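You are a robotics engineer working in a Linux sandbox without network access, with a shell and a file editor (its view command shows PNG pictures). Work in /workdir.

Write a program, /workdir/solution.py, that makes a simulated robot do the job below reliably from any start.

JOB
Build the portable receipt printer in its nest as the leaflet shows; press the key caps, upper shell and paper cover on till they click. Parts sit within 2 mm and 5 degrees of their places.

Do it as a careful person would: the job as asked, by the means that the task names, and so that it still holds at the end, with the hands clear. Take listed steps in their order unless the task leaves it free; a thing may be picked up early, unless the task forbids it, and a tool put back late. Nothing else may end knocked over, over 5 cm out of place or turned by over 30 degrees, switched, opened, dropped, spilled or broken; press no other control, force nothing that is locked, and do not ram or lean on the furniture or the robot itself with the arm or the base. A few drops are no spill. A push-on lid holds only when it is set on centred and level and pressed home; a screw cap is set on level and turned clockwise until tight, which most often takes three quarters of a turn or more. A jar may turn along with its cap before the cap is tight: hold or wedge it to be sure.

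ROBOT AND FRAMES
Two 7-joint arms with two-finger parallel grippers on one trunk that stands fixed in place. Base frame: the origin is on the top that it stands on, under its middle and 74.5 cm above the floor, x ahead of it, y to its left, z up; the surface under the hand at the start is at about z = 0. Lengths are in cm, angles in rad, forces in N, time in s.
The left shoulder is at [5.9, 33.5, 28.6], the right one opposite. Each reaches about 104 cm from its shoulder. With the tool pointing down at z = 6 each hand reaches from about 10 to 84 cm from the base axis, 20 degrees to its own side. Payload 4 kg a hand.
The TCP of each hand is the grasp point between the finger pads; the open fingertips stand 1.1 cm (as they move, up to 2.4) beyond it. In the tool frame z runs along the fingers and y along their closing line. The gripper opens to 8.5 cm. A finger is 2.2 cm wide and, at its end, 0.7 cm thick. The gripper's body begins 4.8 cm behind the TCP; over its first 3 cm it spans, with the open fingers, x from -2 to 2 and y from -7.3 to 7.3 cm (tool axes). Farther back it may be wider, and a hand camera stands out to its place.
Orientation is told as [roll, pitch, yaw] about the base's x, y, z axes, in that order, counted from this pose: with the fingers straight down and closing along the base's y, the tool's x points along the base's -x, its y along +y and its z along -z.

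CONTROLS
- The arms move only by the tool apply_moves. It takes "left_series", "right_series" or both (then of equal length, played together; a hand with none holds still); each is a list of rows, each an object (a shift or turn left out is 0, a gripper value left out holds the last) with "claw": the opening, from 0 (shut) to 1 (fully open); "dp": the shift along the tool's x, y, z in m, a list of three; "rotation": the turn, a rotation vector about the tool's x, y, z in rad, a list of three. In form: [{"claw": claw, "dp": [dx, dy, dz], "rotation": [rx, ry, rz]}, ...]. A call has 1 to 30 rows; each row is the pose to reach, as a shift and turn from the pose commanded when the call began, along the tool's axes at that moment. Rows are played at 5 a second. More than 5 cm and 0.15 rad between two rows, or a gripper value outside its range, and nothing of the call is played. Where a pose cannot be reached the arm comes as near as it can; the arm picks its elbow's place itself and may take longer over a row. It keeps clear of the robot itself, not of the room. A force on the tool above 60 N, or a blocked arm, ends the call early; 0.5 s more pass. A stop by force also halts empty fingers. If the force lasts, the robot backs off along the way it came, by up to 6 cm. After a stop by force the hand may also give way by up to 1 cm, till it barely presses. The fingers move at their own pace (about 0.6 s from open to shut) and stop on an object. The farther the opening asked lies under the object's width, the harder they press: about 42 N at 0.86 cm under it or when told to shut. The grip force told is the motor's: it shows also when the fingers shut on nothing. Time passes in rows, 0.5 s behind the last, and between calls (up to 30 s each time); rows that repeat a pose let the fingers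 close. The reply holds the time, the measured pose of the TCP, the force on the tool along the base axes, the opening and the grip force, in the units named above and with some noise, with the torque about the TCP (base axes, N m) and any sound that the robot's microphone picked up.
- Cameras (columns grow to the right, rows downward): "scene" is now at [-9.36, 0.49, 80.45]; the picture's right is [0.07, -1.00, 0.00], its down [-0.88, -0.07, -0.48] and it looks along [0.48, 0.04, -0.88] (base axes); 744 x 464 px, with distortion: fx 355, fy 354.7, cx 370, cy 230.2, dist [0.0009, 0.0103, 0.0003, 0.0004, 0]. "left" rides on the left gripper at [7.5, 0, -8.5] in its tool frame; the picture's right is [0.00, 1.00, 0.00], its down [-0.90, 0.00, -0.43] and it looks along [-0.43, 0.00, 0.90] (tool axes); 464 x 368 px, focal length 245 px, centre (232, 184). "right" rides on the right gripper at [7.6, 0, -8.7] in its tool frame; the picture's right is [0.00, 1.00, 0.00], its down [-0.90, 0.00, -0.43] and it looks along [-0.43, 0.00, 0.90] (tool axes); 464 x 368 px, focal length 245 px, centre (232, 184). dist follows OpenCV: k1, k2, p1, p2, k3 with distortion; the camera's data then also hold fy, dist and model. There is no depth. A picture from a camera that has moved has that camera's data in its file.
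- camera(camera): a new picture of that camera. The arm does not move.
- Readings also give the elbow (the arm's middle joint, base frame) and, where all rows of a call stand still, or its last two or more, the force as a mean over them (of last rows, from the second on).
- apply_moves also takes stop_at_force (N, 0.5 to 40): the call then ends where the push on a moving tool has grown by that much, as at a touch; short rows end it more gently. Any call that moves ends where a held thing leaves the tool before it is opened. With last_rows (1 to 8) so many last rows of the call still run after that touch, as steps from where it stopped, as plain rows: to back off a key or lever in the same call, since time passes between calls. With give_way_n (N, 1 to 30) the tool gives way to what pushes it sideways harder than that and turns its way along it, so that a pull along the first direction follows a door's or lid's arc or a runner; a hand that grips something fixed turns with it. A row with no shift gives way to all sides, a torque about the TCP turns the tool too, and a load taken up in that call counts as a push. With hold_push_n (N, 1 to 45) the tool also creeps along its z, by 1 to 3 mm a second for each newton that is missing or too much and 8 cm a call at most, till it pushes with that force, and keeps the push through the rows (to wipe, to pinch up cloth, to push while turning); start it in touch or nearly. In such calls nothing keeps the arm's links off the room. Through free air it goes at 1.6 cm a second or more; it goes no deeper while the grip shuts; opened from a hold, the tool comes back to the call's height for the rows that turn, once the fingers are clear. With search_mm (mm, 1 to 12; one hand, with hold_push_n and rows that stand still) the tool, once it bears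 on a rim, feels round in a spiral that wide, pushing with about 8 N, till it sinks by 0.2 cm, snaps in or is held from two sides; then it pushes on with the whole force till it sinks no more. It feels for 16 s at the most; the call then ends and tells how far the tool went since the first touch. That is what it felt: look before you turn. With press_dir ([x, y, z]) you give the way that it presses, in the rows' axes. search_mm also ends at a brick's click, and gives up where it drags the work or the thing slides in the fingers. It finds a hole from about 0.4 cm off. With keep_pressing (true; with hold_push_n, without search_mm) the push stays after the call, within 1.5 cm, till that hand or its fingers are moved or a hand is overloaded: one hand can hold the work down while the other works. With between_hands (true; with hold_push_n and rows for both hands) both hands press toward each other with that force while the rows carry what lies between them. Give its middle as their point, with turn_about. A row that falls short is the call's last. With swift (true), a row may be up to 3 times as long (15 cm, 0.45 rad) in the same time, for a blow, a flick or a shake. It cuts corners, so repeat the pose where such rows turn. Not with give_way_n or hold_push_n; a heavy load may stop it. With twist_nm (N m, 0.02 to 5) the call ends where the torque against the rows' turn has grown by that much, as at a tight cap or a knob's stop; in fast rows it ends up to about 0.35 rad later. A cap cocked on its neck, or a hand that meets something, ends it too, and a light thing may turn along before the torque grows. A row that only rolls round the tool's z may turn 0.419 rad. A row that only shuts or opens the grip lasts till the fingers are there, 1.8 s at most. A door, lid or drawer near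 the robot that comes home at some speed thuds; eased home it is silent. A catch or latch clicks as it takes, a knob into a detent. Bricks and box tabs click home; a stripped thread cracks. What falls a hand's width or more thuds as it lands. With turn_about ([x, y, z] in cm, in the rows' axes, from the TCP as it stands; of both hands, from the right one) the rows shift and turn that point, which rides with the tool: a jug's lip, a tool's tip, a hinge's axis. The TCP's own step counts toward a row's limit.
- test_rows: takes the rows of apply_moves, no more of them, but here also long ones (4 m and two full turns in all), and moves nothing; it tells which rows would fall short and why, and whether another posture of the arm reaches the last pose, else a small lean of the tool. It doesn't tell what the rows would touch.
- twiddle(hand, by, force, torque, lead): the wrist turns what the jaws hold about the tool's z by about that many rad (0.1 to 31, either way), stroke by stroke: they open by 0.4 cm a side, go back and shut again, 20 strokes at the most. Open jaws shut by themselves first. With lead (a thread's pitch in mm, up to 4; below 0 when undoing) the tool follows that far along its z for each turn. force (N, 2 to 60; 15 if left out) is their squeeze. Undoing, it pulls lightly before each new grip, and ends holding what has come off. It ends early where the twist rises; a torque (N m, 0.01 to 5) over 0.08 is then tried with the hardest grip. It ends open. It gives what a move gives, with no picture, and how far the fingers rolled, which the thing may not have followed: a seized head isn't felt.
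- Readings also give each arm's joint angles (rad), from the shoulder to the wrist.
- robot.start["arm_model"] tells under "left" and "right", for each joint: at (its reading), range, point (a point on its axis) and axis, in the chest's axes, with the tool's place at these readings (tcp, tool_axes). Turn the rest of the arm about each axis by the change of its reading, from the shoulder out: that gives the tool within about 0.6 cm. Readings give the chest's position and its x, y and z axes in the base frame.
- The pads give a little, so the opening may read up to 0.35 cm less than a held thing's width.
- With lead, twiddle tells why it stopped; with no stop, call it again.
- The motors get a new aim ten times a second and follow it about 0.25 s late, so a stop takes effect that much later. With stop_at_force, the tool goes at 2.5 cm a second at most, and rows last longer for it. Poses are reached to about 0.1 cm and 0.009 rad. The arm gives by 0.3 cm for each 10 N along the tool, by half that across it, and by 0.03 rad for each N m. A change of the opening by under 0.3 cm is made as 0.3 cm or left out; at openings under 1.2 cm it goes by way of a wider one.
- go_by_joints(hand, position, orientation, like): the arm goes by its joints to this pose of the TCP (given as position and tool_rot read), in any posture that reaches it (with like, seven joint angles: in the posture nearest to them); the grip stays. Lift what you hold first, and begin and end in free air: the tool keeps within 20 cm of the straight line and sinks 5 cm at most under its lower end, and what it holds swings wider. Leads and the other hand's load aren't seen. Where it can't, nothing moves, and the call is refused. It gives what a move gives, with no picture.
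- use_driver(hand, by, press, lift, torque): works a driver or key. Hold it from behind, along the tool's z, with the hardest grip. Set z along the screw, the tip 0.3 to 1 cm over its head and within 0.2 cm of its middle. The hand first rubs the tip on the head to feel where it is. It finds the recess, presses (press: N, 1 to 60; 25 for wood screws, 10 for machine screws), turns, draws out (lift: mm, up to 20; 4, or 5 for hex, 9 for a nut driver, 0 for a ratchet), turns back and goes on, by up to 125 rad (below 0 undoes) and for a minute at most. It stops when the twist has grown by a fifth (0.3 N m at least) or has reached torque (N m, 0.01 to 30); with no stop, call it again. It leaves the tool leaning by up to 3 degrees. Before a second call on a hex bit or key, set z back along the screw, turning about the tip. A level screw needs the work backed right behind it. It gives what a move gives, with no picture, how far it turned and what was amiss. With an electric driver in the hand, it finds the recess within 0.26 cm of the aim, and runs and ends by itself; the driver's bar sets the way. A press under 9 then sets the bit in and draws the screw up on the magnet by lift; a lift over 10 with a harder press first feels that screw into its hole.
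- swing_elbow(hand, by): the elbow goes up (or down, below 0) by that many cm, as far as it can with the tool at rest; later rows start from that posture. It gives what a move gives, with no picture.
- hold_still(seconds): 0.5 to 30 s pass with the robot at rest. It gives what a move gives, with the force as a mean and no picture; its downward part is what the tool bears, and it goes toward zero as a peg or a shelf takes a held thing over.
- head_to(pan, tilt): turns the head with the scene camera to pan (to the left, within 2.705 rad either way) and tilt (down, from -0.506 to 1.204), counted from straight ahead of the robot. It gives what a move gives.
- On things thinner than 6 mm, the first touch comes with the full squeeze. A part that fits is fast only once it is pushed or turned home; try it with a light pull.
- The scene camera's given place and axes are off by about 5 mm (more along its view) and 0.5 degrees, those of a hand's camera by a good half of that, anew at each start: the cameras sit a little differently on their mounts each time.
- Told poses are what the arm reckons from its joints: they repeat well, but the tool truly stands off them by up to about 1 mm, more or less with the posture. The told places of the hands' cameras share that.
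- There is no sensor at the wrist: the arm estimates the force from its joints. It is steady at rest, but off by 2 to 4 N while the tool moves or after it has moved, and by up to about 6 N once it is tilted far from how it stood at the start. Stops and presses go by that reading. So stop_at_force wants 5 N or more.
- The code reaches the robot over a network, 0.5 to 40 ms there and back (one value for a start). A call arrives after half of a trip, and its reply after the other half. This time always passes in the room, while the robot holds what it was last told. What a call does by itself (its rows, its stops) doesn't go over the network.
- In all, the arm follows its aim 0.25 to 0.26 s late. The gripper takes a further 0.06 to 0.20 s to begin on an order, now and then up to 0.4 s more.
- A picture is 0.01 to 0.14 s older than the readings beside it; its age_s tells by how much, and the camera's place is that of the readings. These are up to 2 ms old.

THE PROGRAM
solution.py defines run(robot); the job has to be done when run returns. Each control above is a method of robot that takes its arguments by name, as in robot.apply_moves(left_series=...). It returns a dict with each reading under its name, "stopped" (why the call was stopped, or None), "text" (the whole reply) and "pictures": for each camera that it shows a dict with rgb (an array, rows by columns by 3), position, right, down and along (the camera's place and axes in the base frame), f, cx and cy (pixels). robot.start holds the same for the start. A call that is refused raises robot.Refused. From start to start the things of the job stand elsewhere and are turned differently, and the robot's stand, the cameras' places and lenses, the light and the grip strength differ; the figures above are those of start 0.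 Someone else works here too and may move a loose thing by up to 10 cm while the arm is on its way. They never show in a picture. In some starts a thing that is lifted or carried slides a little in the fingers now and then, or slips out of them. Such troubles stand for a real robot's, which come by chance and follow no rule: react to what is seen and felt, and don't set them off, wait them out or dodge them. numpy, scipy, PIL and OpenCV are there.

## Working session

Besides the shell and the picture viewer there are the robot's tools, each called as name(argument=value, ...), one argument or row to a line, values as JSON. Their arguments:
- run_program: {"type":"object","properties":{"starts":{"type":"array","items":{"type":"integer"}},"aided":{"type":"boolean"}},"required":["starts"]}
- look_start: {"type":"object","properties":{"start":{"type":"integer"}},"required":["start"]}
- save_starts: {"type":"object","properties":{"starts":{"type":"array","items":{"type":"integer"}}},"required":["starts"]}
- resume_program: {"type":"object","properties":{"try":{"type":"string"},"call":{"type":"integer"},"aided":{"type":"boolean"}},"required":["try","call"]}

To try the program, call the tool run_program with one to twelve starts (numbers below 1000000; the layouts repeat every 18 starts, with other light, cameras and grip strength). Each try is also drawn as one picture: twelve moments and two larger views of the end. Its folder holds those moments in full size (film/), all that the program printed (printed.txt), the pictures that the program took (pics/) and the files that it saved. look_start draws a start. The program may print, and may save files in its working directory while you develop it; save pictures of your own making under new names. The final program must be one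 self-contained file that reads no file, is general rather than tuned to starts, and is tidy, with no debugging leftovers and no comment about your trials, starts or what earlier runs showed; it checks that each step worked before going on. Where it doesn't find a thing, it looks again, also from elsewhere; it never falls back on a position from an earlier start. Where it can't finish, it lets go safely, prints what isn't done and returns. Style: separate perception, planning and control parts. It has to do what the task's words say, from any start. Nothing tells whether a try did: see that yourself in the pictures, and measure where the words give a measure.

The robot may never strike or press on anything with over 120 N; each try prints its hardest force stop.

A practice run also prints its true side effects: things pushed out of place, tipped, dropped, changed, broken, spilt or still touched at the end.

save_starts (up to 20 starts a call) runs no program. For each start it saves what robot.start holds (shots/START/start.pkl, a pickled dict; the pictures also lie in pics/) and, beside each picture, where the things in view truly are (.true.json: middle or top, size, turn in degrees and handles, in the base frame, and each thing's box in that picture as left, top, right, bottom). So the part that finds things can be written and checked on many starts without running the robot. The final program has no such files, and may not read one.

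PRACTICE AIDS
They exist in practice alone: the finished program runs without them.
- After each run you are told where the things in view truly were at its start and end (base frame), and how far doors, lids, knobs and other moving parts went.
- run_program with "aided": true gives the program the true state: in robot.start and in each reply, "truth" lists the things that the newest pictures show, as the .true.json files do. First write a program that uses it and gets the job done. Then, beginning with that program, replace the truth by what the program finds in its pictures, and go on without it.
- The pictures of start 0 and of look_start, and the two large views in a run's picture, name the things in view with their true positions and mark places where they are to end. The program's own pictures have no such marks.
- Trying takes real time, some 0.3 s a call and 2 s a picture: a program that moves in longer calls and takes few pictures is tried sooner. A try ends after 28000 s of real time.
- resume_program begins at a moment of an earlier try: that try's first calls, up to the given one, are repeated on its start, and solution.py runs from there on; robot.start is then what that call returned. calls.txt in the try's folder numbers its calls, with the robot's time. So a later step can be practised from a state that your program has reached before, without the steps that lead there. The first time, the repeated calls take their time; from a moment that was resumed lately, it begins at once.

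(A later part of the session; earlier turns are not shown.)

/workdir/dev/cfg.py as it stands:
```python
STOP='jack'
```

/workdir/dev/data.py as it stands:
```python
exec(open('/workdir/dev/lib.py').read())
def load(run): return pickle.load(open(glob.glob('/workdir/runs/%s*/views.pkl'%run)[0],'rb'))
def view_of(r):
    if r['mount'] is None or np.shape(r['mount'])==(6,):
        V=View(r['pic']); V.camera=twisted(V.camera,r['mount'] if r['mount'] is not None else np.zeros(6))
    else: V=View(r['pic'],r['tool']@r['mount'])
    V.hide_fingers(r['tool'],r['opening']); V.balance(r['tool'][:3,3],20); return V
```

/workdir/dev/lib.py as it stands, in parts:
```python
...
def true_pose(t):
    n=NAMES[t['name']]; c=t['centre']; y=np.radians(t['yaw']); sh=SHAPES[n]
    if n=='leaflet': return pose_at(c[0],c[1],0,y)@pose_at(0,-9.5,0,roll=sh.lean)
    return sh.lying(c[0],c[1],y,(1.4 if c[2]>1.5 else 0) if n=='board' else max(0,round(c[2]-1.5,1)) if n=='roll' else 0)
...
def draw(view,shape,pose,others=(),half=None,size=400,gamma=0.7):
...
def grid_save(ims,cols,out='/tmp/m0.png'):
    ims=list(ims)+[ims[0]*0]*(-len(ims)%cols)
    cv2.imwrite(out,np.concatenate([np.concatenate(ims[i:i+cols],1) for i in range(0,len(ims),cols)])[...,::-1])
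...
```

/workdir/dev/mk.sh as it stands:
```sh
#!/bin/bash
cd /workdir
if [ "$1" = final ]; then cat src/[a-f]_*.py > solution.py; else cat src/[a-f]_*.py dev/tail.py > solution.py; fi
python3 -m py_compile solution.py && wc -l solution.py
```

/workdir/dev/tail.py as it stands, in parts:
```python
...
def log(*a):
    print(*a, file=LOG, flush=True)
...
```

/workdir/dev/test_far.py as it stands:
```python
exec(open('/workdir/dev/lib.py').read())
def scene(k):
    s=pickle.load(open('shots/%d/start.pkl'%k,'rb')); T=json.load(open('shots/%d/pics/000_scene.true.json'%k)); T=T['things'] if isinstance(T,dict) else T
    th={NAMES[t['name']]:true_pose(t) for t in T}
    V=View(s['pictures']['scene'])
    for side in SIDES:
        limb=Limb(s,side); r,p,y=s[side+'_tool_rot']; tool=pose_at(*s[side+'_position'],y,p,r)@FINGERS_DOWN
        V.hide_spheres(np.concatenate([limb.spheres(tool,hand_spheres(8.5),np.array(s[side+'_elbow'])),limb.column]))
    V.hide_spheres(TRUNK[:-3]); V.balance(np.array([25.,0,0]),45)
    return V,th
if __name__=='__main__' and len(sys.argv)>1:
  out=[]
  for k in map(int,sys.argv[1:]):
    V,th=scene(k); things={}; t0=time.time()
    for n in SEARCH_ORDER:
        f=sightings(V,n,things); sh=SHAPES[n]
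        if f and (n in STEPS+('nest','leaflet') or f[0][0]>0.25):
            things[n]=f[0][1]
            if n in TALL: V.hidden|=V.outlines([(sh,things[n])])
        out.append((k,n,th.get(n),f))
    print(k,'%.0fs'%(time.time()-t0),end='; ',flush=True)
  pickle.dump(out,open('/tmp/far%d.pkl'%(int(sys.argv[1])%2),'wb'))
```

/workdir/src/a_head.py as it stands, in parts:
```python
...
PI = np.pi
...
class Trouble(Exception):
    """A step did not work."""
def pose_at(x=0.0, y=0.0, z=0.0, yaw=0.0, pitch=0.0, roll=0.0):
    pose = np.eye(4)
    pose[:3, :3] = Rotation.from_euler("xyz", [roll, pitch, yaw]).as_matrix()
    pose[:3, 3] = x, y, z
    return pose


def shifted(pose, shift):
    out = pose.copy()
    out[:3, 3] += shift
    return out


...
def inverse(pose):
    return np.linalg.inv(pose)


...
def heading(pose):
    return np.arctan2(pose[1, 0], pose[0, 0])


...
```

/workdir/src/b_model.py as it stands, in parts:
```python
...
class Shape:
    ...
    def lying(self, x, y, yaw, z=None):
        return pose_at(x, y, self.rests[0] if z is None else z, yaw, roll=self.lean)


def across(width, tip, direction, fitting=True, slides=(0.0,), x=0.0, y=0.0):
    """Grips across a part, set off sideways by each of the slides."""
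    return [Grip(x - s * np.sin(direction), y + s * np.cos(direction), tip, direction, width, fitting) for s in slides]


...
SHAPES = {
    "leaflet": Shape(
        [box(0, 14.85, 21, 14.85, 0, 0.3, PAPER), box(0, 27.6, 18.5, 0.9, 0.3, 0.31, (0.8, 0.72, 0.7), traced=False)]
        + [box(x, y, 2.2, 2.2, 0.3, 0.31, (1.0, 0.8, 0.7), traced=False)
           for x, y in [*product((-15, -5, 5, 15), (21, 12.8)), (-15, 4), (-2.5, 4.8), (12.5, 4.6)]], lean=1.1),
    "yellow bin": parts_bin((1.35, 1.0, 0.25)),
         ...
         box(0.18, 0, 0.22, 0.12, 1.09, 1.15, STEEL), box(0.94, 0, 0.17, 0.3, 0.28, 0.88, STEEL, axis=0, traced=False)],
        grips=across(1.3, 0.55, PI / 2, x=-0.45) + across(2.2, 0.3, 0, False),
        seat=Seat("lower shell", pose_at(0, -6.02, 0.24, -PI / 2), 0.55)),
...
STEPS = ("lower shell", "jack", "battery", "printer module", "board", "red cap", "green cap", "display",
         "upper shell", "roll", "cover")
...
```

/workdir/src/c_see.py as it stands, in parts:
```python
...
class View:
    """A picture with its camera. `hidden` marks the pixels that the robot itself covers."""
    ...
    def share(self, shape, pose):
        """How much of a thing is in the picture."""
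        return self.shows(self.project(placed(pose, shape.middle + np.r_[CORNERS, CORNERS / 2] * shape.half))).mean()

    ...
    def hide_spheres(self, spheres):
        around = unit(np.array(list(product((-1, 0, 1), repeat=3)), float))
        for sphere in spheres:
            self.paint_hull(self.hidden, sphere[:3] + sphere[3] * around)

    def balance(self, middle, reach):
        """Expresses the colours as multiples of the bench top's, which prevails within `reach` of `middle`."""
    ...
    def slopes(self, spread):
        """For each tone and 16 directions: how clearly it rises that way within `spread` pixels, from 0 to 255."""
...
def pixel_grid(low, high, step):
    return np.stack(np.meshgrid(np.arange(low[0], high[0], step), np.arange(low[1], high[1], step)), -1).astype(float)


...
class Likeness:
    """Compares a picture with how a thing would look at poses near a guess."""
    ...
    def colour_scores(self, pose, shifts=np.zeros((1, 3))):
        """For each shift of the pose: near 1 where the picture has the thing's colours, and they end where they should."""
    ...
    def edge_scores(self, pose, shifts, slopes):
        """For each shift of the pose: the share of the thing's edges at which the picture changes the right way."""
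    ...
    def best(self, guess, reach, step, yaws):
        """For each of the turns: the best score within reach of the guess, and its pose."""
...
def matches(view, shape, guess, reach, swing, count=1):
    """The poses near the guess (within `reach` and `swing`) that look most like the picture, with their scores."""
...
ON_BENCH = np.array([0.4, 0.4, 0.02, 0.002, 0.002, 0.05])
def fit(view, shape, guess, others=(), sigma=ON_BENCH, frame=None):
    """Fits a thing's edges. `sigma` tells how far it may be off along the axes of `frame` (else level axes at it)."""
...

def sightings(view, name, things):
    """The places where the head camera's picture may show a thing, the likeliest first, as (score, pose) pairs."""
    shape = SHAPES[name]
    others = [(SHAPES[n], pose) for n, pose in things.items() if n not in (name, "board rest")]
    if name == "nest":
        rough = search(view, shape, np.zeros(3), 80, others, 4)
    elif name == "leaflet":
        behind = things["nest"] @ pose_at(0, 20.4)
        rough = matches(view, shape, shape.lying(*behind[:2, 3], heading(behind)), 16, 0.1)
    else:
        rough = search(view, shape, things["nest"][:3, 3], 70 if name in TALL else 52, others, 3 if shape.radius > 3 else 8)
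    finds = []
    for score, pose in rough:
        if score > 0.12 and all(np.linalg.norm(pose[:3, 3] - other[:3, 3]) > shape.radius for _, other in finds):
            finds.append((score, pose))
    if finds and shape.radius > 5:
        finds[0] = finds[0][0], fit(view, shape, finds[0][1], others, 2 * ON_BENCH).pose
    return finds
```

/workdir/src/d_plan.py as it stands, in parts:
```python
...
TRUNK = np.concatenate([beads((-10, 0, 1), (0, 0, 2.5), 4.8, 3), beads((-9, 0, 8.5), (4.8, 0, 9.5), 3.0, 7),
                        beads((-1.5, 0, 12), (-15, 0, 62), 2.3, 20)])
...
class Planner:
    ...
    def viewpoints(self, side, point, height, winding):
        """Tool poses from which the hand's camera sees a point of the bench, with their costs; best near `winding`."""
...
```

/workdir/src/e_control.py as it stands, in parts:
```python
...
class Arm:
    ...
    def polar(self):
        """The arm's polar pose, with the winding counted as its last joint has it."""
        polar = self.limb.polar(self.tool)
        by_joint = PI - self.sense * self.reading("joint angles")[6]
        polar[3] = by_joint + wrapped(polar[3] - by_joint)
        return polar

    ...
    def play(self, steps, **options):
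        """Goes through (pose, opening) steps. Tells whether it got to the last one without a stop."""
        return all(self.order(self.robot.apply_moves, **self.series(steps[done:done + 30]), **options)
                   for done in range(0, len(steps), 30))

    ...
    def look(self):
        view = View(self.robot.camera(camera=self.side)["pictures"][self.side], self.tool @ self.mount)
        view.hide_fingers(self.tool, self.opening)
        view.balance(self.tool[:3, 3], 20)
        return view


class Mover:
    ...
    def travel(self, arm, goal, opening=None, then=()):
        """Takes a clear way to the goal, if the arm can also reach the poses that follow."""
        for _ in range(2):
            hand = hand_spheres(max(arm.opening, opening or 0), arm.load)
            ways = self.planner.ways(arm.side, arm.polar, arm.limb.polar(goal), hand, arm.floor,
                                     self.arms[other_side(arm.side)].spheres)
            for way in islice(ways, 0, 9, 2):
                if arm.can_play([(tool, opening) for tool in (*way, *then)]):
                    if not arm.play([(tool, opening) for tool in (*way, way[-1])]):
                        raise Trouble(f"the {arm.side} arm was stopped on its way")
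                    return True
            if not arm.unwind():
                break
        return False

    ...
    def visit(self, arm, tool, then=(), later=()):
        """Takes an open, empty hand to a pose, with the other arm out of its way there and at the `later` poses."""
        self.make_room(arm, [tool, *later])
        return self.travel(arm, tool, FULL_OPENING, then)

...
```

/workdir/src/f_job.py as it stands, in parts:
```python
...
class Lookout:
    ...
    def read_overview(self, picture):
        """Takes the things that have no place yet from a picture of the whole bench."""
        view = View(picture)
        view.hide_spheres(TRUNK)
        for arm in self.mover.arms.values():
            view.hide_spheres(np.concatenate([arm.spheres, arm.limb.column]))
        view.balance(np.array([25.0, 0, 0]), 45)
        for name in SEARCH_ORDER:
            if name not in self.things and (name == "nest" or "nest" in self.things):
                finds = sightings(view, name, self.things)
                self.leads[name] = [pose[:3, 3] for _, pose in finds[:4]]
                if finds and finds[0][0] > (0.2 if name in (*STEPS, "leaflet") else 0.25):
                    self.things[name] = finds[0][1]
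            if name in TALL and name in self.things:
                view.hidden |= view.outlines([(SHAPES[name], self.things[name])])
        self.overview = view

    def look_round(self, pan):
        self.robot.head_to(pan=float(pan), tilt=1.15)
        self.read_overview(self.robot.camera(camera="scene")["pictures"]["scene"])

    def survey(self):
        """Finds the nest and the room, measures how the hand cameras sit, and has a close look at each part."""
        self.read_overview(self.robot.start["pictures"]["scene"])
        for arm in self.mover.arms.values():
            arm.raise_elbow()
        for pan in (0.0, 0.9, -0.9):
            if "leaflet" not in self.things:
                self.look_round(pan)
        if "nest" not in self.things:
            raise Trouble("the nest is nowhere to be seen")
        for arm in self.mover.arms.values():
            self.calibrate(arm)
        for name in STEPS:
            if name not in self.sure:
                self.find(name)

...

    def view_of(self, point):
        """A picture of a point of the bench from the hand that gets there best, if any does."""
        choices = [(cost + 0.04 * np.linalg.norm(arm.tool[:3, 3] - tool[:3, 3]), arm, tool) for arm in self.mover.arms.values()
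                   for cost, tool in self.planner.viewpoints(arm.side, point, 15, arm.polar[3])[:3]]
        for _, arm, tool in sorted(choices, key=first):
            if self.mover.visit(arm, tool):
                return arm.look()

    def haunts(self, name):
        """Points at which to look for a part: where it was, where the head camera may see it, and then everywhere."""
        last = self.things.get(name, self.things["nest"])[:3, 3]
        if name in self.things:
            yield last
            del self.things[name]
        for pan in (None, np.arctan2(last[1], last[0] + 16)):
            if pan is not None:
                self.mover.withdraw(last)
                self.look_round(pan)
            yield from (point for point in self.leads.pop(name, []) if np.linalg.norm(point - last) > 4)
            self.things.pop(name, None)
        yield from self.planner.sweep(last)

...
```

```bash
cd /workdir; cut -c1-230 runs/015_start113/log.txt | grep -v "best " | tail -90
```

```text
overview 26s
      nest [13.68 23.41]  1
      leaflet [-7.43 24.11]  1
      yellow bin MISSING  0
      black bin [-19.81  72.87]  1
      upper shell [35.1  43.02] vs truth [ 0.4  -0.78 -0.01] -0.0 1
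      lower shell [32.75 13.55] vs truth [ 0.35 -0.76 -0.27] 0.2 1
      board [-0.07 18.73] vs truth [ 0.33 -0.67  0.03] -0.3 1
      battery [15.4  -8.29] vs truth [ 0.4  -0.69 -0.06] -2.5 1
      roll [ 9.92 62.24] vs truth [ 0.62 -0.86  0.  ] 2.8 1
      printer module [ -6.91 -12.14] vs truth [ 0.3  -0.57 -0.04] 0.8 2
      cradle MISSING  1
      cover [-27.43   0.18] vs truth [-52.23 -62.02  -0.02] 89.5 2
      red cap [ 4.38 59.48] vs truth [ 0.58 -0.72 -0.01] 0.0 1
      green cap [-0.7 30.1] vs truth [ 0.5  -0.7  -0.01] 0.0 1
      display [15.6  34.64] vs truth [ 0.4  -0.76  0.02] 3.7 3
      jack MISSING  3
  [1] 27.0 l swing_elbow  [40.01, 58.45, 29.97] yaw -0.00 F [0.0, -0.1, 0.1] o 8.52 j -0.4 0.3 0.4 -2.4  left hand out of reach, approached as far as the arm can: row 1
  [2] 27.9 r swing_elbow  [37.11, 6.15, 24.47] yaw 0.00 F [0.0, 0.0, -0.1] o 8.52 j 0.9 0.5 0.0 2.3  right hand out of reach, approached as far as the arm can: row 1
calibrate left
  [4] 30.6 l n9  [35.05, 42.96, 9.53] yaw -1.04 F [3.4, -0.6, -2.8] o 8.52 j -0.3 0.4 0.1 -1.7  
  [5] picture left #0
  [7] 33.9 l n13  [35.17, 43.15, 17.03] yaw -2.62 F [2.5, -2.4, -3.7] o 8.52 j -0.6 0.2 -0.3 -0.3  
  [8] picture left #1
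  [10] 38.0 l n17  [35.11, 42.98, 9.46] yaw 1.57 F [0.9, -2.2, -2.1] o 8.52 j -0.9 0.5 -0.7 1.3  
  [11] picture left #2
      calibrated on upper shell [0.34 0.05 0.08] [-0.09  0.2   0.  ] q0.91 [34.67 43.81 -0.  ] -123.9
      fit upper shell q0.93 n128 [-0.01  0.   -0.01] [-0.   0.  -0.1] vs truth [-0.02  0.01 -0.02] -0.0 | guess [-0.03  0.01 -0.01] 0.1
calibrate right
park left 
  [13] 45.2 l n12  [-1.34, 64.01, 13.22] yaw 3.04 F [2.4, -2.7, -3.3] o 8.52 j -2.1 0.3 -0.4 1.7  
  [15] 47.8 r n9  [11.25, 20.73, 9.49] yaw 1.05 F [0.2, -2.2, 0.1] o 8.52 j 1.3 0.8 -0.3 2.5  
  [16] picture right #3
park left 
  [18] 48.9 l n2  [-1.28, 64.16, 12.99] yaw 3.04 F [2.9, -3.5, -1.8] o 8.52 j -2.1 0.3 -0.4 1.7  
  [20] 55.2 r n28  [13.28, 14.21, 16.9] yaw -1.57 F [-3.0, -3.7, 1.6] o 8.52 j 1.6 0.5 0.3 0.3  
  [21] picture right #4
park left 
  [23] 56.3 l n2  [-1.24, 64.13, 13.0] yaw 3.04 F [2.9, -1.8, -3.0] o 8.52 j -2.1 0.3 -0.4 1.7  
  [25] 60.3 r n17  [16.7, 22.21, 9.51] yaw 2.61 F [-1.1, -2.1, 1.4] o 8.52 j 1.8 0.9 0.7 -1.5  
  [26] picture right #5
      calibrated on nest [ 0.11  0.26 -0.27] [-0.08 -0.18 -0.24] q0.87 [13.2  24.02 -0.  ] 90.0
find lower shell
view_of [32.33 14.33 -0.01]
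park left 
  [28] 67.0 l n2  [-1.31, 64.21, 13.0] yaw 3.03 F [2.5, -2.3, -2.7] o 8.52 j -2.1 0.3 -0.4 1.7  
  [30] 68.9 r n6  [32.31, 14.3, 15.05] yaw 2.10 F [-0.6, 0.2, 0.5] o 8.52 j 1.5 0.8 0.9 -1.6  
  [31] picture right #6
find jack
view_of [ 1.22 31.46  0.  ]
view_of [ 3.36 -4.29  0.  ]
  [33] 74.3 r n9  [6.89, -6.31, 14.9] yaw 2.62 F [-0.2, -2.5, 3.3] o 8.52 j 2.4 0.2 1.0 -1.7  
  [34] picture right #7
find printer module
view_of [ -7.33 -11.35   0.  ]
park right 
  [36] 84.6 r n16  [35.42, -45.46, 13.03] yaw 0.68 F [-0.8, -0.5, 1.0] o 8.52 j 0.5 0.5 1.3 -1.3  
  [38] 92.0 l n30  [7.3, -14.17, 15.05] yaw -0.33 F [1.0, -1.2, -2.7] o 8.52 j 0.9 0.8 -1.1 1.3  
  [39] 93.1 l n3  [-2.24, -14.28, 14.99] yaw -0.52 F [3.9, -3.0, -2.7] o 8.52 j 1.1 0.8 -1.1 1.3  
  [40] picture left #8
      fit jack q0.52 n17 [ 0.12  0.06 -0.  ] [-0.   0.  -0.2] vs truth [-0.05  0.   -0.03] -0.9 | guess [ 0.06  0.07 -0.02] -0.7
find red cap
view_of [ 3.96 60.26  0.  ]
  [42] 101.5 l n30  [4.1, 60.15, 15.17] yaw 2.62 F [2.0, -0.9, -3.4] o 8.52 j -2.1 0.2 -0.6 2.0  
  [43] picture left #9
find green cap
view_of [-1.13 30.88  0.  ]
park left 
  [45] 106.5 l n9  [32.31, 51.21, 12.99] yaw 1.60 F [1.8, -2.3, -3.4] o 8.52 j -1.2 0.4 -0.8 1.6  
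  [47] 113.3 r n30  [38.57, 2.33, 15.05] yaw -2.09 F [-0.1, -1.0, 1.6] o 8.52 j 1.0 0.6 0.2 0.4  
  [48] 118.5 r n24  [-4.11, 25.96, 14.7] yaw 0.52 F [-0.7, -3.1, 2.1] o 8.52 j 1.5 0.9 -0.4 1.7  right hand out of reach, approached as far as the arm can: row 23 (row 23: the arm would meet the other arm; short by 3.0 cm and 0.0 
   TROUBLE in view_of the right arm was stopped on its way
withdraw [13.2  24.02 -0.  ]
park right 
  [50] 124.4 r n17  [18.97, -12.73, 10.46] yaw -0.22 F [-1.2, -0.8, -0.1] o 8.52 j 0.7 0.3 -0.3 1.7  
END seated 0 clock 124.4 pics 10 cpu 54
```

```bash
cd /workdir; ls runs/015_start115/pics | head -20; grep -c . runs/015_start111/log.txt; cut -c1-200 runs/015_start111/log.txt | grep -v "best \|picture" | sed -n '1,200p' | awk 'NR<18 || /find|view_of|TROUBLE|====|fit|lowered|test|take|REF/'
```

```text
000_left.json
000_left.png
000_right.json
000_right.png
000_scene.json
000_scene.png
005_scene.json
005_scene.png
008_scene.json
008_scene.png
011_scene.json
011_scene.png
017_left.json
017_left.png
021_left.json
021_left.png
024_left.json
024_left.png
030_right.json
030_right.png
164
overview 26s
      nest [27.21 -4.05]  1
      leaflet [48.87  2.7 ] vs truth [-1.93 -0.23 -0.  ] -0.4 1
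      yellow bin [61.67 48.11]  2
      black bin [ 60.84 -55.03] vs truth [ 0.04 -1.03 -0.06] -0.3 1
      upper shell [ 26.9  -17.47] vs truth [ 0.29 -0.17  0.02] -0.4 1
      lower shell [23.13 10.68] vs truth [ 0.33  0.18 -0.25] -1.0 1
      board [38.81 10.53] vs truth [0.51 0.03 0.03] -0.7 1
      battery [16.68 26.71] vs truth [ 0.38  0.41 -0.06] -2.5 1
      roll [ 17.84 -37.62] vs truth [ 0.04 -0.32  0.  ] 0.7 1
      printer module [42.62 33.86] vs truth [ 0.8   0.54 -0.04] -2.8 1
      cradle [ 26.96 -31.2 ] vs truth [ 0.16 -0.2  -0.05] 0.0 1
      cover [ 43.01 -33.14] vs truth [ 0.31 -0.34 -0.02] 0.7 1
      red cap [17.67 -9.12] vs truth [ 0.37 -0.02 -0.01] 0.0 1
      green cap [ -0.03 -13.25] vs truth [-0.03  0.05 -0.01] 0.0 2
      display [39.76 -8.44] vs truth [ 0.46 -0.14  0.02] 2.0 2
      jack [22.12 34.91] vs truth [ 0.52  0.51 -0.03] 3.3 3
      fit display q0.83 n20 [-0.02 -0.04  0.  ] [-0.  -0.   0.1] vs truth [-0.01  0.    0.02] -0.1 | guess [0.02 0.04 0.02] -0.2
find lower shell
view_of [22.7  10.76  0.01]
find jack
view_of [21.68 34.99  0.  ]
view_of [ 15.57 -38.07   0.  ]
view_of [43.73 29.19  0.  ]
view_of [-10.81 -15.52   0.  ]
view_of [26.87 41.01 -0.  ]
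find board
view_of [38.38 10.6   1.4 ]
find upper shell
view_of [ 26.46 -17.4    0.03]
      fit red cap q0.70 n16 [-0.04  0.07 -0.  ] [ 0. -0. -0.] vs truth [-0.1   0.03 -0.01] 0.0 | guess [-0.06 -0.04 -0.01] 0.0
find cover
view_of [ 42.57 -33.07   0.  ]
      fit cradle q0.81 n23 [ 0.06 -0.03 -0.  ] [-0.  -0.   0.1] vs truth [-0.02 -0.07 -0.05] 0.1 | guess [ 0.01 -0.   -0.05] 0.0
==== lower shell at call 61
      fit red cap q0.76 n17 [ 0.06 -0.02 -0.  ] [-0. -0.  0.] vs truth [ 0.01 -0.06 -0.01] 0.0 | guess [-0.06 -0.04 -0.01] 0.0
take lower shell left cost 1.6 grip [-4.28 -2.1   1.12  0.    0.24] open 2.0 tilt 0.00 final True
      fit lower shell q0.76 n111 [0.01 0.02 0.01] [-0.3  0.3  0.1] vs truth [-0.02  0.02 -0.24] -0.2 tilt 1 | guess [-0.04  0.03 -0.25] -0.3 tilt 1
      fit nest q0.82 n45 [0.06 0.01 0.  ] [-0.  -0.   0.3]  | guess 
      lowered True [-0.07  0.08  0.  ] [0.3 0.1 0.3]
      fit lower shell q0.83 n142 [ 0.01 -0.02  0.03] [-0.1 -0.2 -0. ] vs truth [-0.02 -0.05 -0.23] 0.1 | guess [-0.01 -0.05 -0.26] 0.2
==== jack at call 84
```

View /workdir/runs/015_start115/pics/000_scene.png

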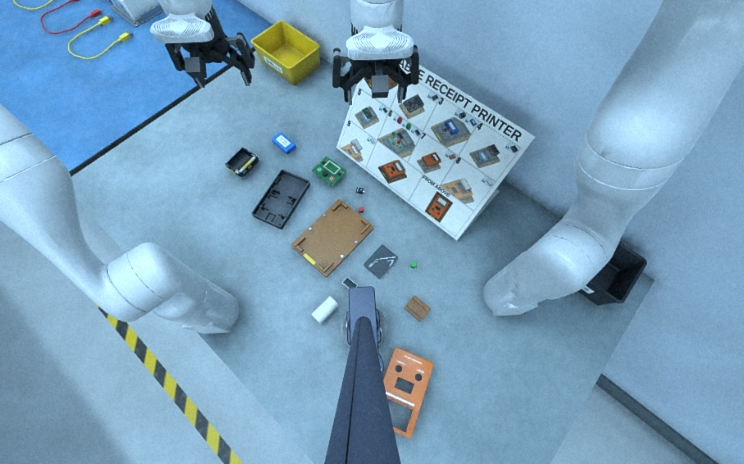

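```bash
cd /workdir; cat > dev/picfile.py <<'F'
exec(open('/workdir/dev/data.py').read())
def pic(path):
    j=json.load(open(path+'.json')); j['rgb']=cv2.imread(path+'.png')[...,::-1].copy(); return j
F
cat runs/015_start115/pics/000_scene.json | head -c 600; cat > /tmp/t.py <<'F'
exec(open('/workdir/dev/picfile.py').read())
V=View(pic('runs/015_start115/pics/000_scene')); V.hide_spheres(TRUNK); V.balance(np.array([25.,0,0]),45)
sh=SHAPES['leaflet']; T=true_pose(dict(name='leaflet',centre=[42,-16.4,13.3],yaw=-136))
L=Likeness(V,sh,T); print(L.colour_scores(T), L.edge_scores(T,np.zeros((1,3)),V.slopes(3)), T[:3,3])
print(matches(V,sh,T,16,0.1)); print(fit(V,sh,T,(),2*ON_BENCH))
a=(V.balanced*128).clip(0,255).astype(np.uint8); a=cv2.resize(a[30:330,250:600],(467,400))
R=load('015_start111'); ims=[a[:,:400].copy(),draw(V,sh,T)]
for i,r in enumerate(R):
    if np.linalg.norm(r['tool'][:2,3]-[21.6,34.4])<12:
        v=view_of(r); J=SHAPES['jack'].lying(21.6,34.4,np.radians(-82)); print(i,r['side'],r['tool'][:3,3],v.share(SHAPES['jack'],J),fit(v,SHAPES['jack'],J)[1:]); ims.append(cv2.resize(v.rgb.astype(np.uint8),(400,400)))
grid_save(ims,4)
F
python3 /tmp/t.py; grep -n -A8 "view_of \[21.68" runs/015_start111/log.txt | cut -c1-200
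```

```text
{"position": [-9.97, -0.34, 79.91], "right": [-0.0569, -0.9984, 0.0], "down": [-0.9149, 0.0522, -0.4002], "along": [0.3996, -0.0228, -0.9164], "f": 341.9, "cx": 370.0, "cy": 230.2, "fy": 341.6, "dist": [0.0009, 0.0103, 0.0003, 0.0004, 0], "model": "radial", "age_s": 0.113}[0.] [0.697] [35.401 -9.566  0.   ]
[(0.0, array([[ -0.719,   0.315,  -0.619,  15.396],
       [ -0.695,  -0.326,   0.641, -29.571],
       [  0.   ,   0.891,   0.454,   0.   ],
       [  0.   ,   0.   ,   0.   ,   1.   ]]))]
Fit(pose=array([[-0.713,  0.316, -0.626, 35.955],
       [-0.701, -0.326,  0.634, -9.341],
       [-0.004,  0.891,  0.454,  0.006],
       [ 0.   ,  0.   ,  0.   ,  1.   ]]), quality=np.float64(0.7428571428571429), count=66)
7 right [23.66 31.53 15.02] 1.0 (np.float64(0.5714285714285714), 17)
11 left [26.87 41.13 15.06] 1.0 (np.float64(0.7727272727272727), 18)
60:view_of [21.68 34.99  0.  ]
61-park left 
62-  [29] 72.8 l n19  [-21.49, 49.38, 12.91] yaw 1.03 F [1.3, 3.9, 1.2] o 8.52 j -1.7 0.6 1.3 -0.7  
63-  [31] 74.6 r n6  [23.66, 31.53, 15.02] yaw 2.10 F [-0.2, 1.2, 2.3] o 8.52 j 1.5 1.1 0.6 -2.1  
64-  [32] picture right #7
65-      best jack q0.23 n14 [10.55 36.33 -0.  ] vs truth [-11.05   1.93  -0.03] 33.7
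66-      best jack q0.00 n0 [0. 0. 0.] 
67-      best battery q0.70 n30 [16.3 26.3  0. ] vs truth [-0.   -0.   -0.05] 0.3
68-      best battery q0.68 n30 [16.3 26.3  0. ] vs truth [-0.   -0.   -0.05] 0.0
```

View /tmp/m0.png

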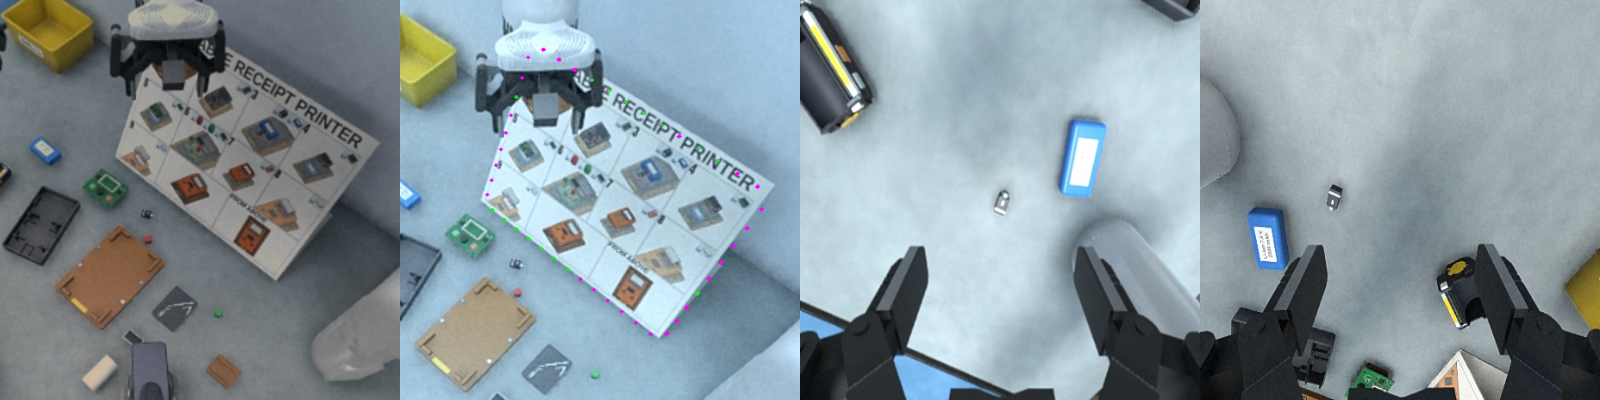

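```bash
cd /workdir; cat > dev/rep.py <<'F'
class Ed:
    def __init__(s,p): s.p='/workdir/src/'+p; s.s=open(s.p).read()
    def __call__(s,a,b):
        assert s.s.count(a)==1,(s.s.count(a),a)
        s.s=s.s.replace(a,b); open(s.p,'w').write(s.s); return s
    def between(s,a,b,new):
        i=s.s.index(a); j=s.s.index(b,i) if b else len(s.s); s.s=s.s[:i]+new+s.s[j:]; open(s.p,'w').write(s.s); return s
F
python3 - <<'F'
exec(open('/workdir/dev/rep.py').read())
e=Ed('c_see.py')
e('''    elif name == "leaflet":
        behind = things["nest"] @ pose_at(0, 20.4)
        rough = matches(view, shape, shape.lying(*behind[:2, 3], heading(behind)), 16, 0.1)
''','''    elif name == "leaflet":
        return [(1.0, leaflet_pose(view, things["nest"]))]
''')
e('''def sightings(''','''def leaflet_pose(view, nest):
    """The leaflet leans on the wall behind the nest. It is hardly brighter than the wall, so only its edges count."""
    shape = SHAPES["leaflet"]
    guess = nest @ shape.lying(0, 22, 0)
    shifts = np.array([nest[:3, :2] @ offset for offset in pixel_grid((-15, -5), (15.1, 6.1), 0.5).reshape(-1, 2)])
    scores = Likeness(view, shape, guess).edge_scores(guess, shifts, view.slopes(2))
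    return shifted(guess, shifts[np.argmax(scores - 0.003 * np.linalg.norm(shifts, axis=1))])


def sightings(''')
e=Ed('b_model.py')
e('''        grips=across(1.3, 0.55, PI / 2, x=-0.45)''','''        sheens=(0.0, 0.3, 1.7), grips=across(1.3, 0.55, PI / 2, x=-0.45)''')
e=Ed('e_control.py')
e('''                    if not arm.play([(tool, opening) for tool in (*way, way[-1])]):
                        raise Trouble(f"the {arm.side} arm was stopped on its way")
                    return True
''','''                    return arm.play([(tool, opening) for tool in (*way, way[-1])])
''')
e=Ed('f_job.py')
e('''            if "leaflet" not in self.things:
                self.look_round(pan)''','''            if "nest" not in self.things:
                self.look_round(pan)''')
e('(0.2 if name in (*STEPS, "leaflet") else 0.25)','(0.2 if name in STEPS else 0.25)')
e.between('    def view_of(','    def haunts','''    def view_of(self, point):
        """A picture of a point of the bench from the hand that gets there best. One that is there already turns."""
        choices = []
        for arm in self.mover.arms.values():
            distance, winding = np.linalg.norm(arm.tool[:2, 3] - point[:2]), arm.polar[3]
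            winding += np.copysign(2.0, PI - winding) * (distance < 7)
            choices += [(cost + 0.04 * distance, arm, tool) for cost, tool in self.planner.viewpoints(arm.side, point, 15, winding)[:3]]
        for _, arm, tool in sorted(choices, key=first):
            if self.mover.visit(arm, tool):
                return arm.look()

''')
e('''            yield last
''','''            yield from (last, last)
''')
F
cat > /tmp/t.py <<'F'
exec(open('/workdir/dev/test_far.py').read().split("if __name__")[0].replace('TRUNK[:-3]','TRUNK'))
for k in list(range(18))+list(range(36,54)):
    V,th=scene(k); nest=sightings(V,'nest',{})[0][1]; L=leaflet_pose(V,nest)
    print(k,(inverse(nest)@L)[:2,3].round(1),((L-th['leaflet'])[:2,3].round(1) if 'leaflet' in th else '-'),end=' ; ',flush=True)
F
time python3 /tmp/t.py
```

```text
0 [ 1.5 21. ] [-0.3  0.7] ; 1 [ 1.5 22. ] [0.1 0.1] ; 2 [-0.5 23. ] [0.6 0.3] ; 3 [-6.5 22. ] [0.3 0.1] ; 4 [-2.  21.5] [ 0.2 -0.4] ; 5 [ 1. 21.] - ; 6 [ 0. 22.] [2.  1.2] ; 7 [ 3.5 19.5] [-1.1  0. ] ; 8 [ 0. 21.] [-0.5  0.1] ; 9 [-0.5 20.5] [-0.2 -1.1] ; 10 [ 2.5 22.5] [ 0.8 -0.9] ; 11 [ 0. 22.] [-0.3 -0.9] ; 12 [ 1.5 22. ] [0.5 0.8] ; 13 [-1. 21.] [ 2.1 -0.6] ; 14 [ 3.  21.5] [0.3 0.4] ; 15 [-6.  22.5] [-0.1  0. ] ; 16 [ 1.5 21.5] [1.7 0.3] ; 17 [-0. 22.] [ 0.6 -0.1] ; 36 [ 2.  20.5] [ 0.2 -0.4] ; 37 [ 0.5 22.5] [1.6 1.1] ; 38 [-0.5 23. ] [ 1.7 -0.3] ; 39 [-6.5 22. ] [ 0.6 -0.6] ; 40 [-2.5 22. ] [ 1.3 -1.1] ; 41 [ 1. 21.] - ; 42 [ 0.5 22. ] [1.6 1. ] ; 43 [ 3.  20.5] [ 1.2 -0.4] ; 44 [ 0.  20.5] [ 0.6 -0.4] ; 45 [-1. 21.] [ 2.2 -0.5] ; 46 [ 2.5 23. ] [ 1.6 -0.8] ; 47 [-0. 23.] [0.2 0.3] ; 48 [ 1. 22.] [-0.1  0.6] ; 49 [-1.  20.5] [ 1.2 -0.6] ; 50 [ 4. 21.] [ 1.1 -0.5] ; 51 [-6.5 23. ] [-0.1 -0.5] ; 52 [ 0.5 21.5] [1.8 0.4] ; 53 [-0. 22.] [0.1 1.4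] ; 
real	1m21.837s
user	1m23.937s
sys	0m1.739s
```

```bash
cd /workdir; sed -i 's/guess = nest @ shape.lying(0, 22, 0)/guess = nest @ shape.lying(0, 21.5, 0)/; s/pixel_grid((-15, -5), (15.1, 6.1), 0.5)/pixel_grid((-15, -4), (15.1, 4.1), 0.5)/' src/c_see.py; echo "" > dev/cfg.py; bash dev/mk.sh
cat > dev/sum.sh <<'F'
#!/bin/bash
# summary of a batch
for d in /workdir/runs/$1_*; do echo "== $(basename $d) $(tail -1 $d/log.txt)"; awk '/^====/{s=$0} /TROUBLE|REFUSED|Traceback|Error|lowered False|limit at|left the|thud/{print "   ", s, "|", substr($0,1,170)}' $d/log.txt | head -${2:-12}; done
F
chmod +x dev/sum.sh
```

```text
1776 solution.py
```

run_program(
  starts=[126,127,128,129,130,132],
  aided=true,
)

```text
start 126: the program ran to its end; ended at 425 s after 262 calls; force stops 0; side effects: none; picture: runs/016_start126/film.png
truly, at the start (base frame, cm): grey lower shell middle [30.9, 15.9, 1.4], turned -65.0 degrees; blue battery pack middle [10.6, 23.9, 1.0], turned 155.0 degrees; charging jack middle [14.1, 1.2, 0.6], turned -116.0 degrees; yellow-labelled printer module middle [51.9, 28.5, 1.6], turned 73.0 degrees; green control board middle [46.1, 14.9, 1.9], turned -98.0 degrees; display module middle [27.7, -29.5, 0.6], turned 11.0 degrees; white paper roll middle [18.1, -21.1, 1.5], turned 102.0 degrees; green key cap middle [11.4, -26.7, 0.6], turned -148.0 degrees; red key cap middle [32.5, -5.9, 0.6], turned 136.0 degrees; orange upper shell middle [38.1, -13.3, 1.3], turned -90.0 degrees; smoked paper cover middle [25.2, -10.3, 0.6], turned 109.0 degrees; leaflet middle [61.7, -0.3, 13.3], turned -90.0 degrees; roll cradle middle [25.3, -21.8, 0.6], turned -84.0 degrees; yellow parts bin middle [65.8, 53.0, 3.8], turned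 -90.0 degrees
truly, at the end (base frame, cm): grey lower shell middle [31.8, 1.0, 2.2], turned -90.0 degrees; yellow-labelled printer module middle [36.3, 0.9, 2.7], turned 90.0 degrees; green control board middle [29.8, 0.9, 3.6], turned -90.0 degrees; display module middle [30.9, 0.9, 3.9], turned 90.0 degrees; white paper roll middle [36.9, 0.9, 2.9], turned 90.0 degrees; green key cap middle [28.3, 3.1, 4.2], turned -102.0 degrees; red key cap middle [28.3, -1.3, 4.2], turned 136.0 degrees; orange upper shell middle [31.8, 1.0, 3.9], turned -90.0 degrees; smoked paper cover middle [36.5, 1.0, 5.2], turned 90.0 degrees; yellow parts bin middle [65.8, 53.0, 3.8], turned -90.0 degrees; board rest middle [46.1, 14.9, 0.7], turned -98.0 degrees

start 127: the program ran to its end; ended at 523 s after 344 calls; force stops 0; side effects: none; picture: runs/016_start127/film.png
truly, at the start (base frame, cm): grey lower shell middle [26.1, 28.8, 1.4], turned 129.0 degrees; blue battery pack middle [26.1, 48.3, 1.0], turned 12.0 degrees; charging jack middle [19.1, 7.5, 0.6], turned -90.0 degrees; yellow-labelled printer module middle [53.4, 38.2, 1.6], turned 156.0 degrees; green control board middle [43.4, 21.0, 1.9], turned -80.0 degrees; display module middle [44.0, 10.8, 0.6], turned -108.0 degrees; white paper roll middle [29.7, -24.7, 1.5], turned -10.0 degrees; green key cap middle [18.6, 17.1, 0.6], turned 8.0 degrees; red key cap middle [24.4, -12.0, 0.6], turned 125.0 degrees; orange upper shell middle [39.9, -2.9, 1.3], turned -83.0 degrees; smoked paper cover middle [19.5, 0.3, 0.6], turned -113.0 degrees; leaflet middle [62.9, 10.1, 13.3], turned -91.0 degrees; roll cradle middle [31.8, -16.0, 0.6], turned -90.0 degrees
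truly, at the end (base frame, cm): grey lower shell middle [31.8, 11.1, 2.2], turned -90.0 degrees; blue battery pack middle [29.6, 11.0, 2.0], turned -89.0 degrees; charging jack middle [25.8, 11.1, 1.6], turned 180.0 degrees; yellow-labelled printer module middle [36.1, 11.0, 2.7], turned 91.0 degrees; green control board middle [29.8, 11.1, 3.6], turned -90.0 degrees; display module middle [30.9, 11.1, 3.9], turned -91.0 degrees; white paper roll middle [36.8, 11.1, 2.9], turned 91.0 degrees; green key cap middle [28.3, 13.3, 4.2], turned -82.0 degrees; red key cap middle [28.3, 8.9, 4.2], turned 56.0 degrees; orange upper shell middle [31.8, 11.1, 3.9], turned -90.0 degrees; smoked paper cover middle [36.5, 11.1, 5.2], turned -90.0 degrees; roll cradle middle [31.8, -16.0, 0.6], turned -90.0 degrees; black parts bin middle [65.8, -39.0, 3.8], turned -90.0 degrees

start 128: the program ran to its end; ended at 447 s after 278 calls; force stops 0; side effects: none; picture: runs/016_start128/film.png
truly, at the start (base frame, cm): grey lower shell middle [44.2, 36.2, 1.4], turned -15.0 degrees; blue battery pack middle [12.5, 18.7, 1.0], turned 5.0 degrees; charging jack middle [15.5, 12.4, 0.6], turned -73.0 degrees; yellow-labelled printer module middle [28.1, 33.6, 1.6], turned 91.0 degrees; green control board middle [34.0, 11.7, 1.9], turned -83.0 degrees; display module middle [20.1, 0.4, 0.6], turned 116.0 degrees; white paper roll middle [39.9, -30.3, 1.5], turned 120.0 degrees; green key cap middle [40.1, -5.9, 0.6], turned -46.0 degrees; red key cap middle [60.8, -27.9, 0.6], turned 135.0 degrees; orange upper shell middle [36.9, -14.0, 1.3], turned -95.0 degrees; smoked paper cover middle [5.8, -20.9, 0.6], turned -143.0 degrees; leaflet middle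 [63.4, 1.6, 13.3], turned -91.0 degrees; roll cradle middle [31.8, -26.0, 0.6], turned -90.0 degrees
truly, at the end (base frame, cm): grey lower shell middle [31.8, 1.1, 2.2], turned -90.0 degrees; yellow-labelled printer module middle [36.2, 1.1, 2.7], turned 90.0 degrees; green control board middle [29.8, 1.0, 3.6], turned -90.0 degrees; display module middle [30.9, 1.1, 3.9], turned 90.0 degrees; white paper roll middle [36.8, 1.0, 2.9], turned 90.0 degrees; red key cap middle [28.3, -1.2, 4.2], turned 66.0 degrees; orange upper shell middle [31.8, 1.1, 4.0], turned -90.0 degrees; smoked paper cover middle [36.5, 1.0, 5.3], turned -90.0 degrees; board rest middle [34.0, 11.7, 0.7], turned -83.0 degrees; yellow parts bin middle [65.8, 53.0, 3.8], turned -90.0 degrees; leaflet middle [63.4, 1.6, 13.3], turned -91.0 degrees

start 129: the program ran to its end; ended at 4128 s after 1362 calls; force stops 0; side effects: mp lower on the floor; picture: runs/016_start129/film.png
truly, at the start (base frame, cm): grey lower shell middle [22.8, 10.5, 1.4], turned 101.0 degrees; blue battery pack middle [16.3, 26.3, 1.0], turned 115.0 degrees; charging jack middle [21.6, 34.4, 0.6], turned -82.0 degrees; yellow-labelled printer module middle [41.8, 33.3, 1.6], turned 149.0 degrees; green control board middle [38.3, 10.5, 1.9], turned -93.0 degrees; display module middle [39.3, -8.3, 0.6], turned 163.0 degrees; white paper roll middle [17.8, -37.3, 1.5], turned 78.0 degrees; green key cap middle [0.0, -13.3, 0.6], turned 83.0 degrees; red key cap middle [17.3, -9.1, 0.6], turned 48.0 degrees; orange upper shell middle [26.6, -17.3, 1.3], turned -86.0 degrees; smoked paper cover middle [42.7, -32.8, 0.6], turned 63.0 degrees; leaflet middle [57.4, 2.8, 13.3], turned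 -91.0 degrees; black parts bin middle [60.8, -54.0, 3.8], turned -90.0 degrees; roll cradle middle [26.8, -31.0, 0.6], turned -90.0 degrees
truly, at the end (base frame, cm): blue battery pack middle [16.3, 26.3, 1.0], turned 115.0 degrees; charging jack middle [21.6, 34.4, 0.6], turned -82.0 degrees; yellow-labelled printer module middle [41.8, 33.3, 1.6], turned 149.0 degrees; green control board middle [38.3, 10.5, 1.9], turned -93.0 degrees; display module middle [39.3, -8.3, 0.6], turned 163.0 degrees; white paper roll middle [17.8, -37.3, 1.5], turned 78.0 degrees; green key cap middle [0.0, -13.3, 0.6], turned 83.0 degrees; red key cap middle [17.3, -9.1, 0.6], turned 48.0 degrees; orange upper shell middle [26.6, -17.3, 1.3], turned -86.0 degrees; smoked paper cover middle [42.7, -32.8, 0.6], turned 63.0 degrees; black parts bin middle [60.8, -54.0, 3.8], turned -90.0 degrees; roll cradle middle [26.8, -31.0, 0.6], turned -90.0 degrees; yellow parts bin middle [60.8, 48.0, 3.8], turned -90.0 degrees
Stopped: the lower shell is nowhere to be seen. Not mounted: lower shell, jack, battery, printer module, board, red cap, green cap, display, upper shell, roll, cover.

start 130: the program ran to its end; ended at 262 s after 115 calls; force stops 0; side effects: none; picture: runs/016_start130/film.png
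truly, at the start (base frame, cm): grey lower shell middle [26.4, 20.1, 1.4], turned 81.0 degrees; blue battery pack middle [36.2, 39.9, 1.0], turned -57.0 degrees; charging jack middle [15.3, 31.6, 0.6], turned -72.0 degrees; yellow-labelled printer module middle [43.0, 24.5, 1.6], turned 153.0 degrees; green control board middle [40.9, 12.7, 1.9], turned -86.0 degrees; display module middle [44.4, -2.9, 0.6], turned 90.0 degrees; white paper roll middle [13.8, -22.0, 1.5], turned 32.0 degrees; green key cap middle [18.7, -4.7, 0.6], turned -89.0 degrees; red key cap middle [22.6, -25.1, 0.6], turned -24.0 degrees; orange upper shell middle [37.9, -12.1, 1.3], turned -98.0 degrees; smoked paper cover middle [47.2, -34.8, 0.6], turned -122.0 degrees; leaflet middle [62.7, 3.4, 13.3], turned -92.0 degrees; board rest middle [40.9, 12.7, 0.7], turned -86.0 degrees; roll cradle middle [31.8, -26.0, 0.6], turned -90.0 degrees; black parts bin middle [65.8, -49.0, 3.8], turned -90.0 degrees
truly, at the end (base frame, cm): grey lower shell middle [31.8, 1.0, 2.2], turned -90.0 degrees; blue battery pack middle [36.2, 39.9, 1.0], turned -57.0 degrees; charging jack middle [15.3, 31.6, 0.6], turned -72.0 degrees; yellow-labelled printer module middle [43.0, 24.5, 1.6], turned 153.0 degrees; green control board middle [40.9, 12.7, 1.9], turned -86.0 degrees; display module middle [44.4, -2.9, 0.6], turned 90.0 degrees; white paper roll middle [13.8, -22.0, 1.5], turned 32.0 degrees; green key cap middle [18.7, -4.7, 0.6], turned -89.0 degrees; red key cap middle [22.6, -25.1, 0.6], turned -24.0 degrees; orange upper shell middle [37.9, -12.1, 1.3], turned -98.0 degrees; smoked paper cover middle [47.2, -34.8, 0.6], turned -122.0 degrees; roll cradle middle [31.8, -26.0, 0.6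], turned -90.0 degrees; board rest middle [40.9, 12.7, 0.7], turned -86.0 degrees; black parts bin middle [65.8, -49.0, 3.8], turned -90.0 degrees; yellow parts bin middle [65.8, 53.0, 3.8], turned -90.0 degrees; leaflet middle [62.7, 3.4, 13.3], turned -92.0 degrees
Stopped: no hand can get at the jack. Not mounted: jack, battery, printer module, board, red cap, green cap, display, upper shell, roll, cover.

start 132: the program ran to its end; ended at 556 s after 321 calls; force stops 0; side effects: none; picture: runs/016_start132/film.png
truly, at the start (base frame, cm): grey lower shell middle [22.6, 16.5, 1.4], turned -171.0 degrees; blue battery pack middle [35.0, 23.4, 1.0], turned 58.0 degrees; charging jack middle [15.5, 27.9, 0.6], turned 143.0 degrees; yellow-labelled printer module middle [43.8, 33.3, 1.6], turned -131.0 degrees; green control board middle [40.4, 11.5, 1.9], turned -77.0 degrees; display module middle [28.4, -14.0, 0.6], turned -1.0 degrees; white paper roll middle [24.3, -21.5, 1.5], turned 32.0 degrees; green key cap middle [33.6, -32.3, 0.6], turned 31.0 degrees; red key cap middle [38.3, -27.4, 0.6], turned 29.0 degrees; orange upper shell middle [39.9, -12.4, 1.3], turned -103.0 degrees; smoked paper cover middle [48.7, -31.7, 0.6], turned -73.0 degrees; board rest middle [40.4, 11.5, 0.7], turned -77.0 degrees; leaflet middle [62.0, 0.7, 13.3], turned -87.0 degrees; roll cradle middle [31.8, -26.0, 0.6], turned -90.0 degrees; black parts bin middle [65.8, -49.0, 3.8], turned -90.0 degrees
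truly, at the end (base frame, cm): grey lower shell middle [31.8, 1.1, 2.2], turned -90.0 degrees; yellow-labelled printer module middle [36.2, 1.0, 2.7], turned 90.0 degrees; green control board middle [29.7, 1.1, 3.6], turned -90.0 degrees; display module middle [30.8, 1.1, 3.9], turned 90.0 degrees; white paper roll middle [36.9, 1.0, 2.9], turned 90.0 degrees; green key cap middle [28.2, 3.3, 4.2], turned 77.0 degrees; red key cap middle [28.2, -1.1, 4.2], turned 120.0 degrees; orange upper shell middle [31.8, 1.1, 3.9], turned -90.0 degrees; smoked paper cover middle [36.5, 1.1, 5.2], turned -90.0 degrees; roll cradle middle [31.8, -26.0, 0.6], turned -90.0 degrees; board rest middle [40.4, 11.5, 0.7], turned -77.0 degrees; black parts bin middle [65.8, -49.0, 3.8], turned -90.0 degrees; yellow parts bin middle [65.8, 53.0, 3.8], turned -90.0 degrees; leaflet middle [62.0, 0.7, 13.3], turned -87.0 degrees
```

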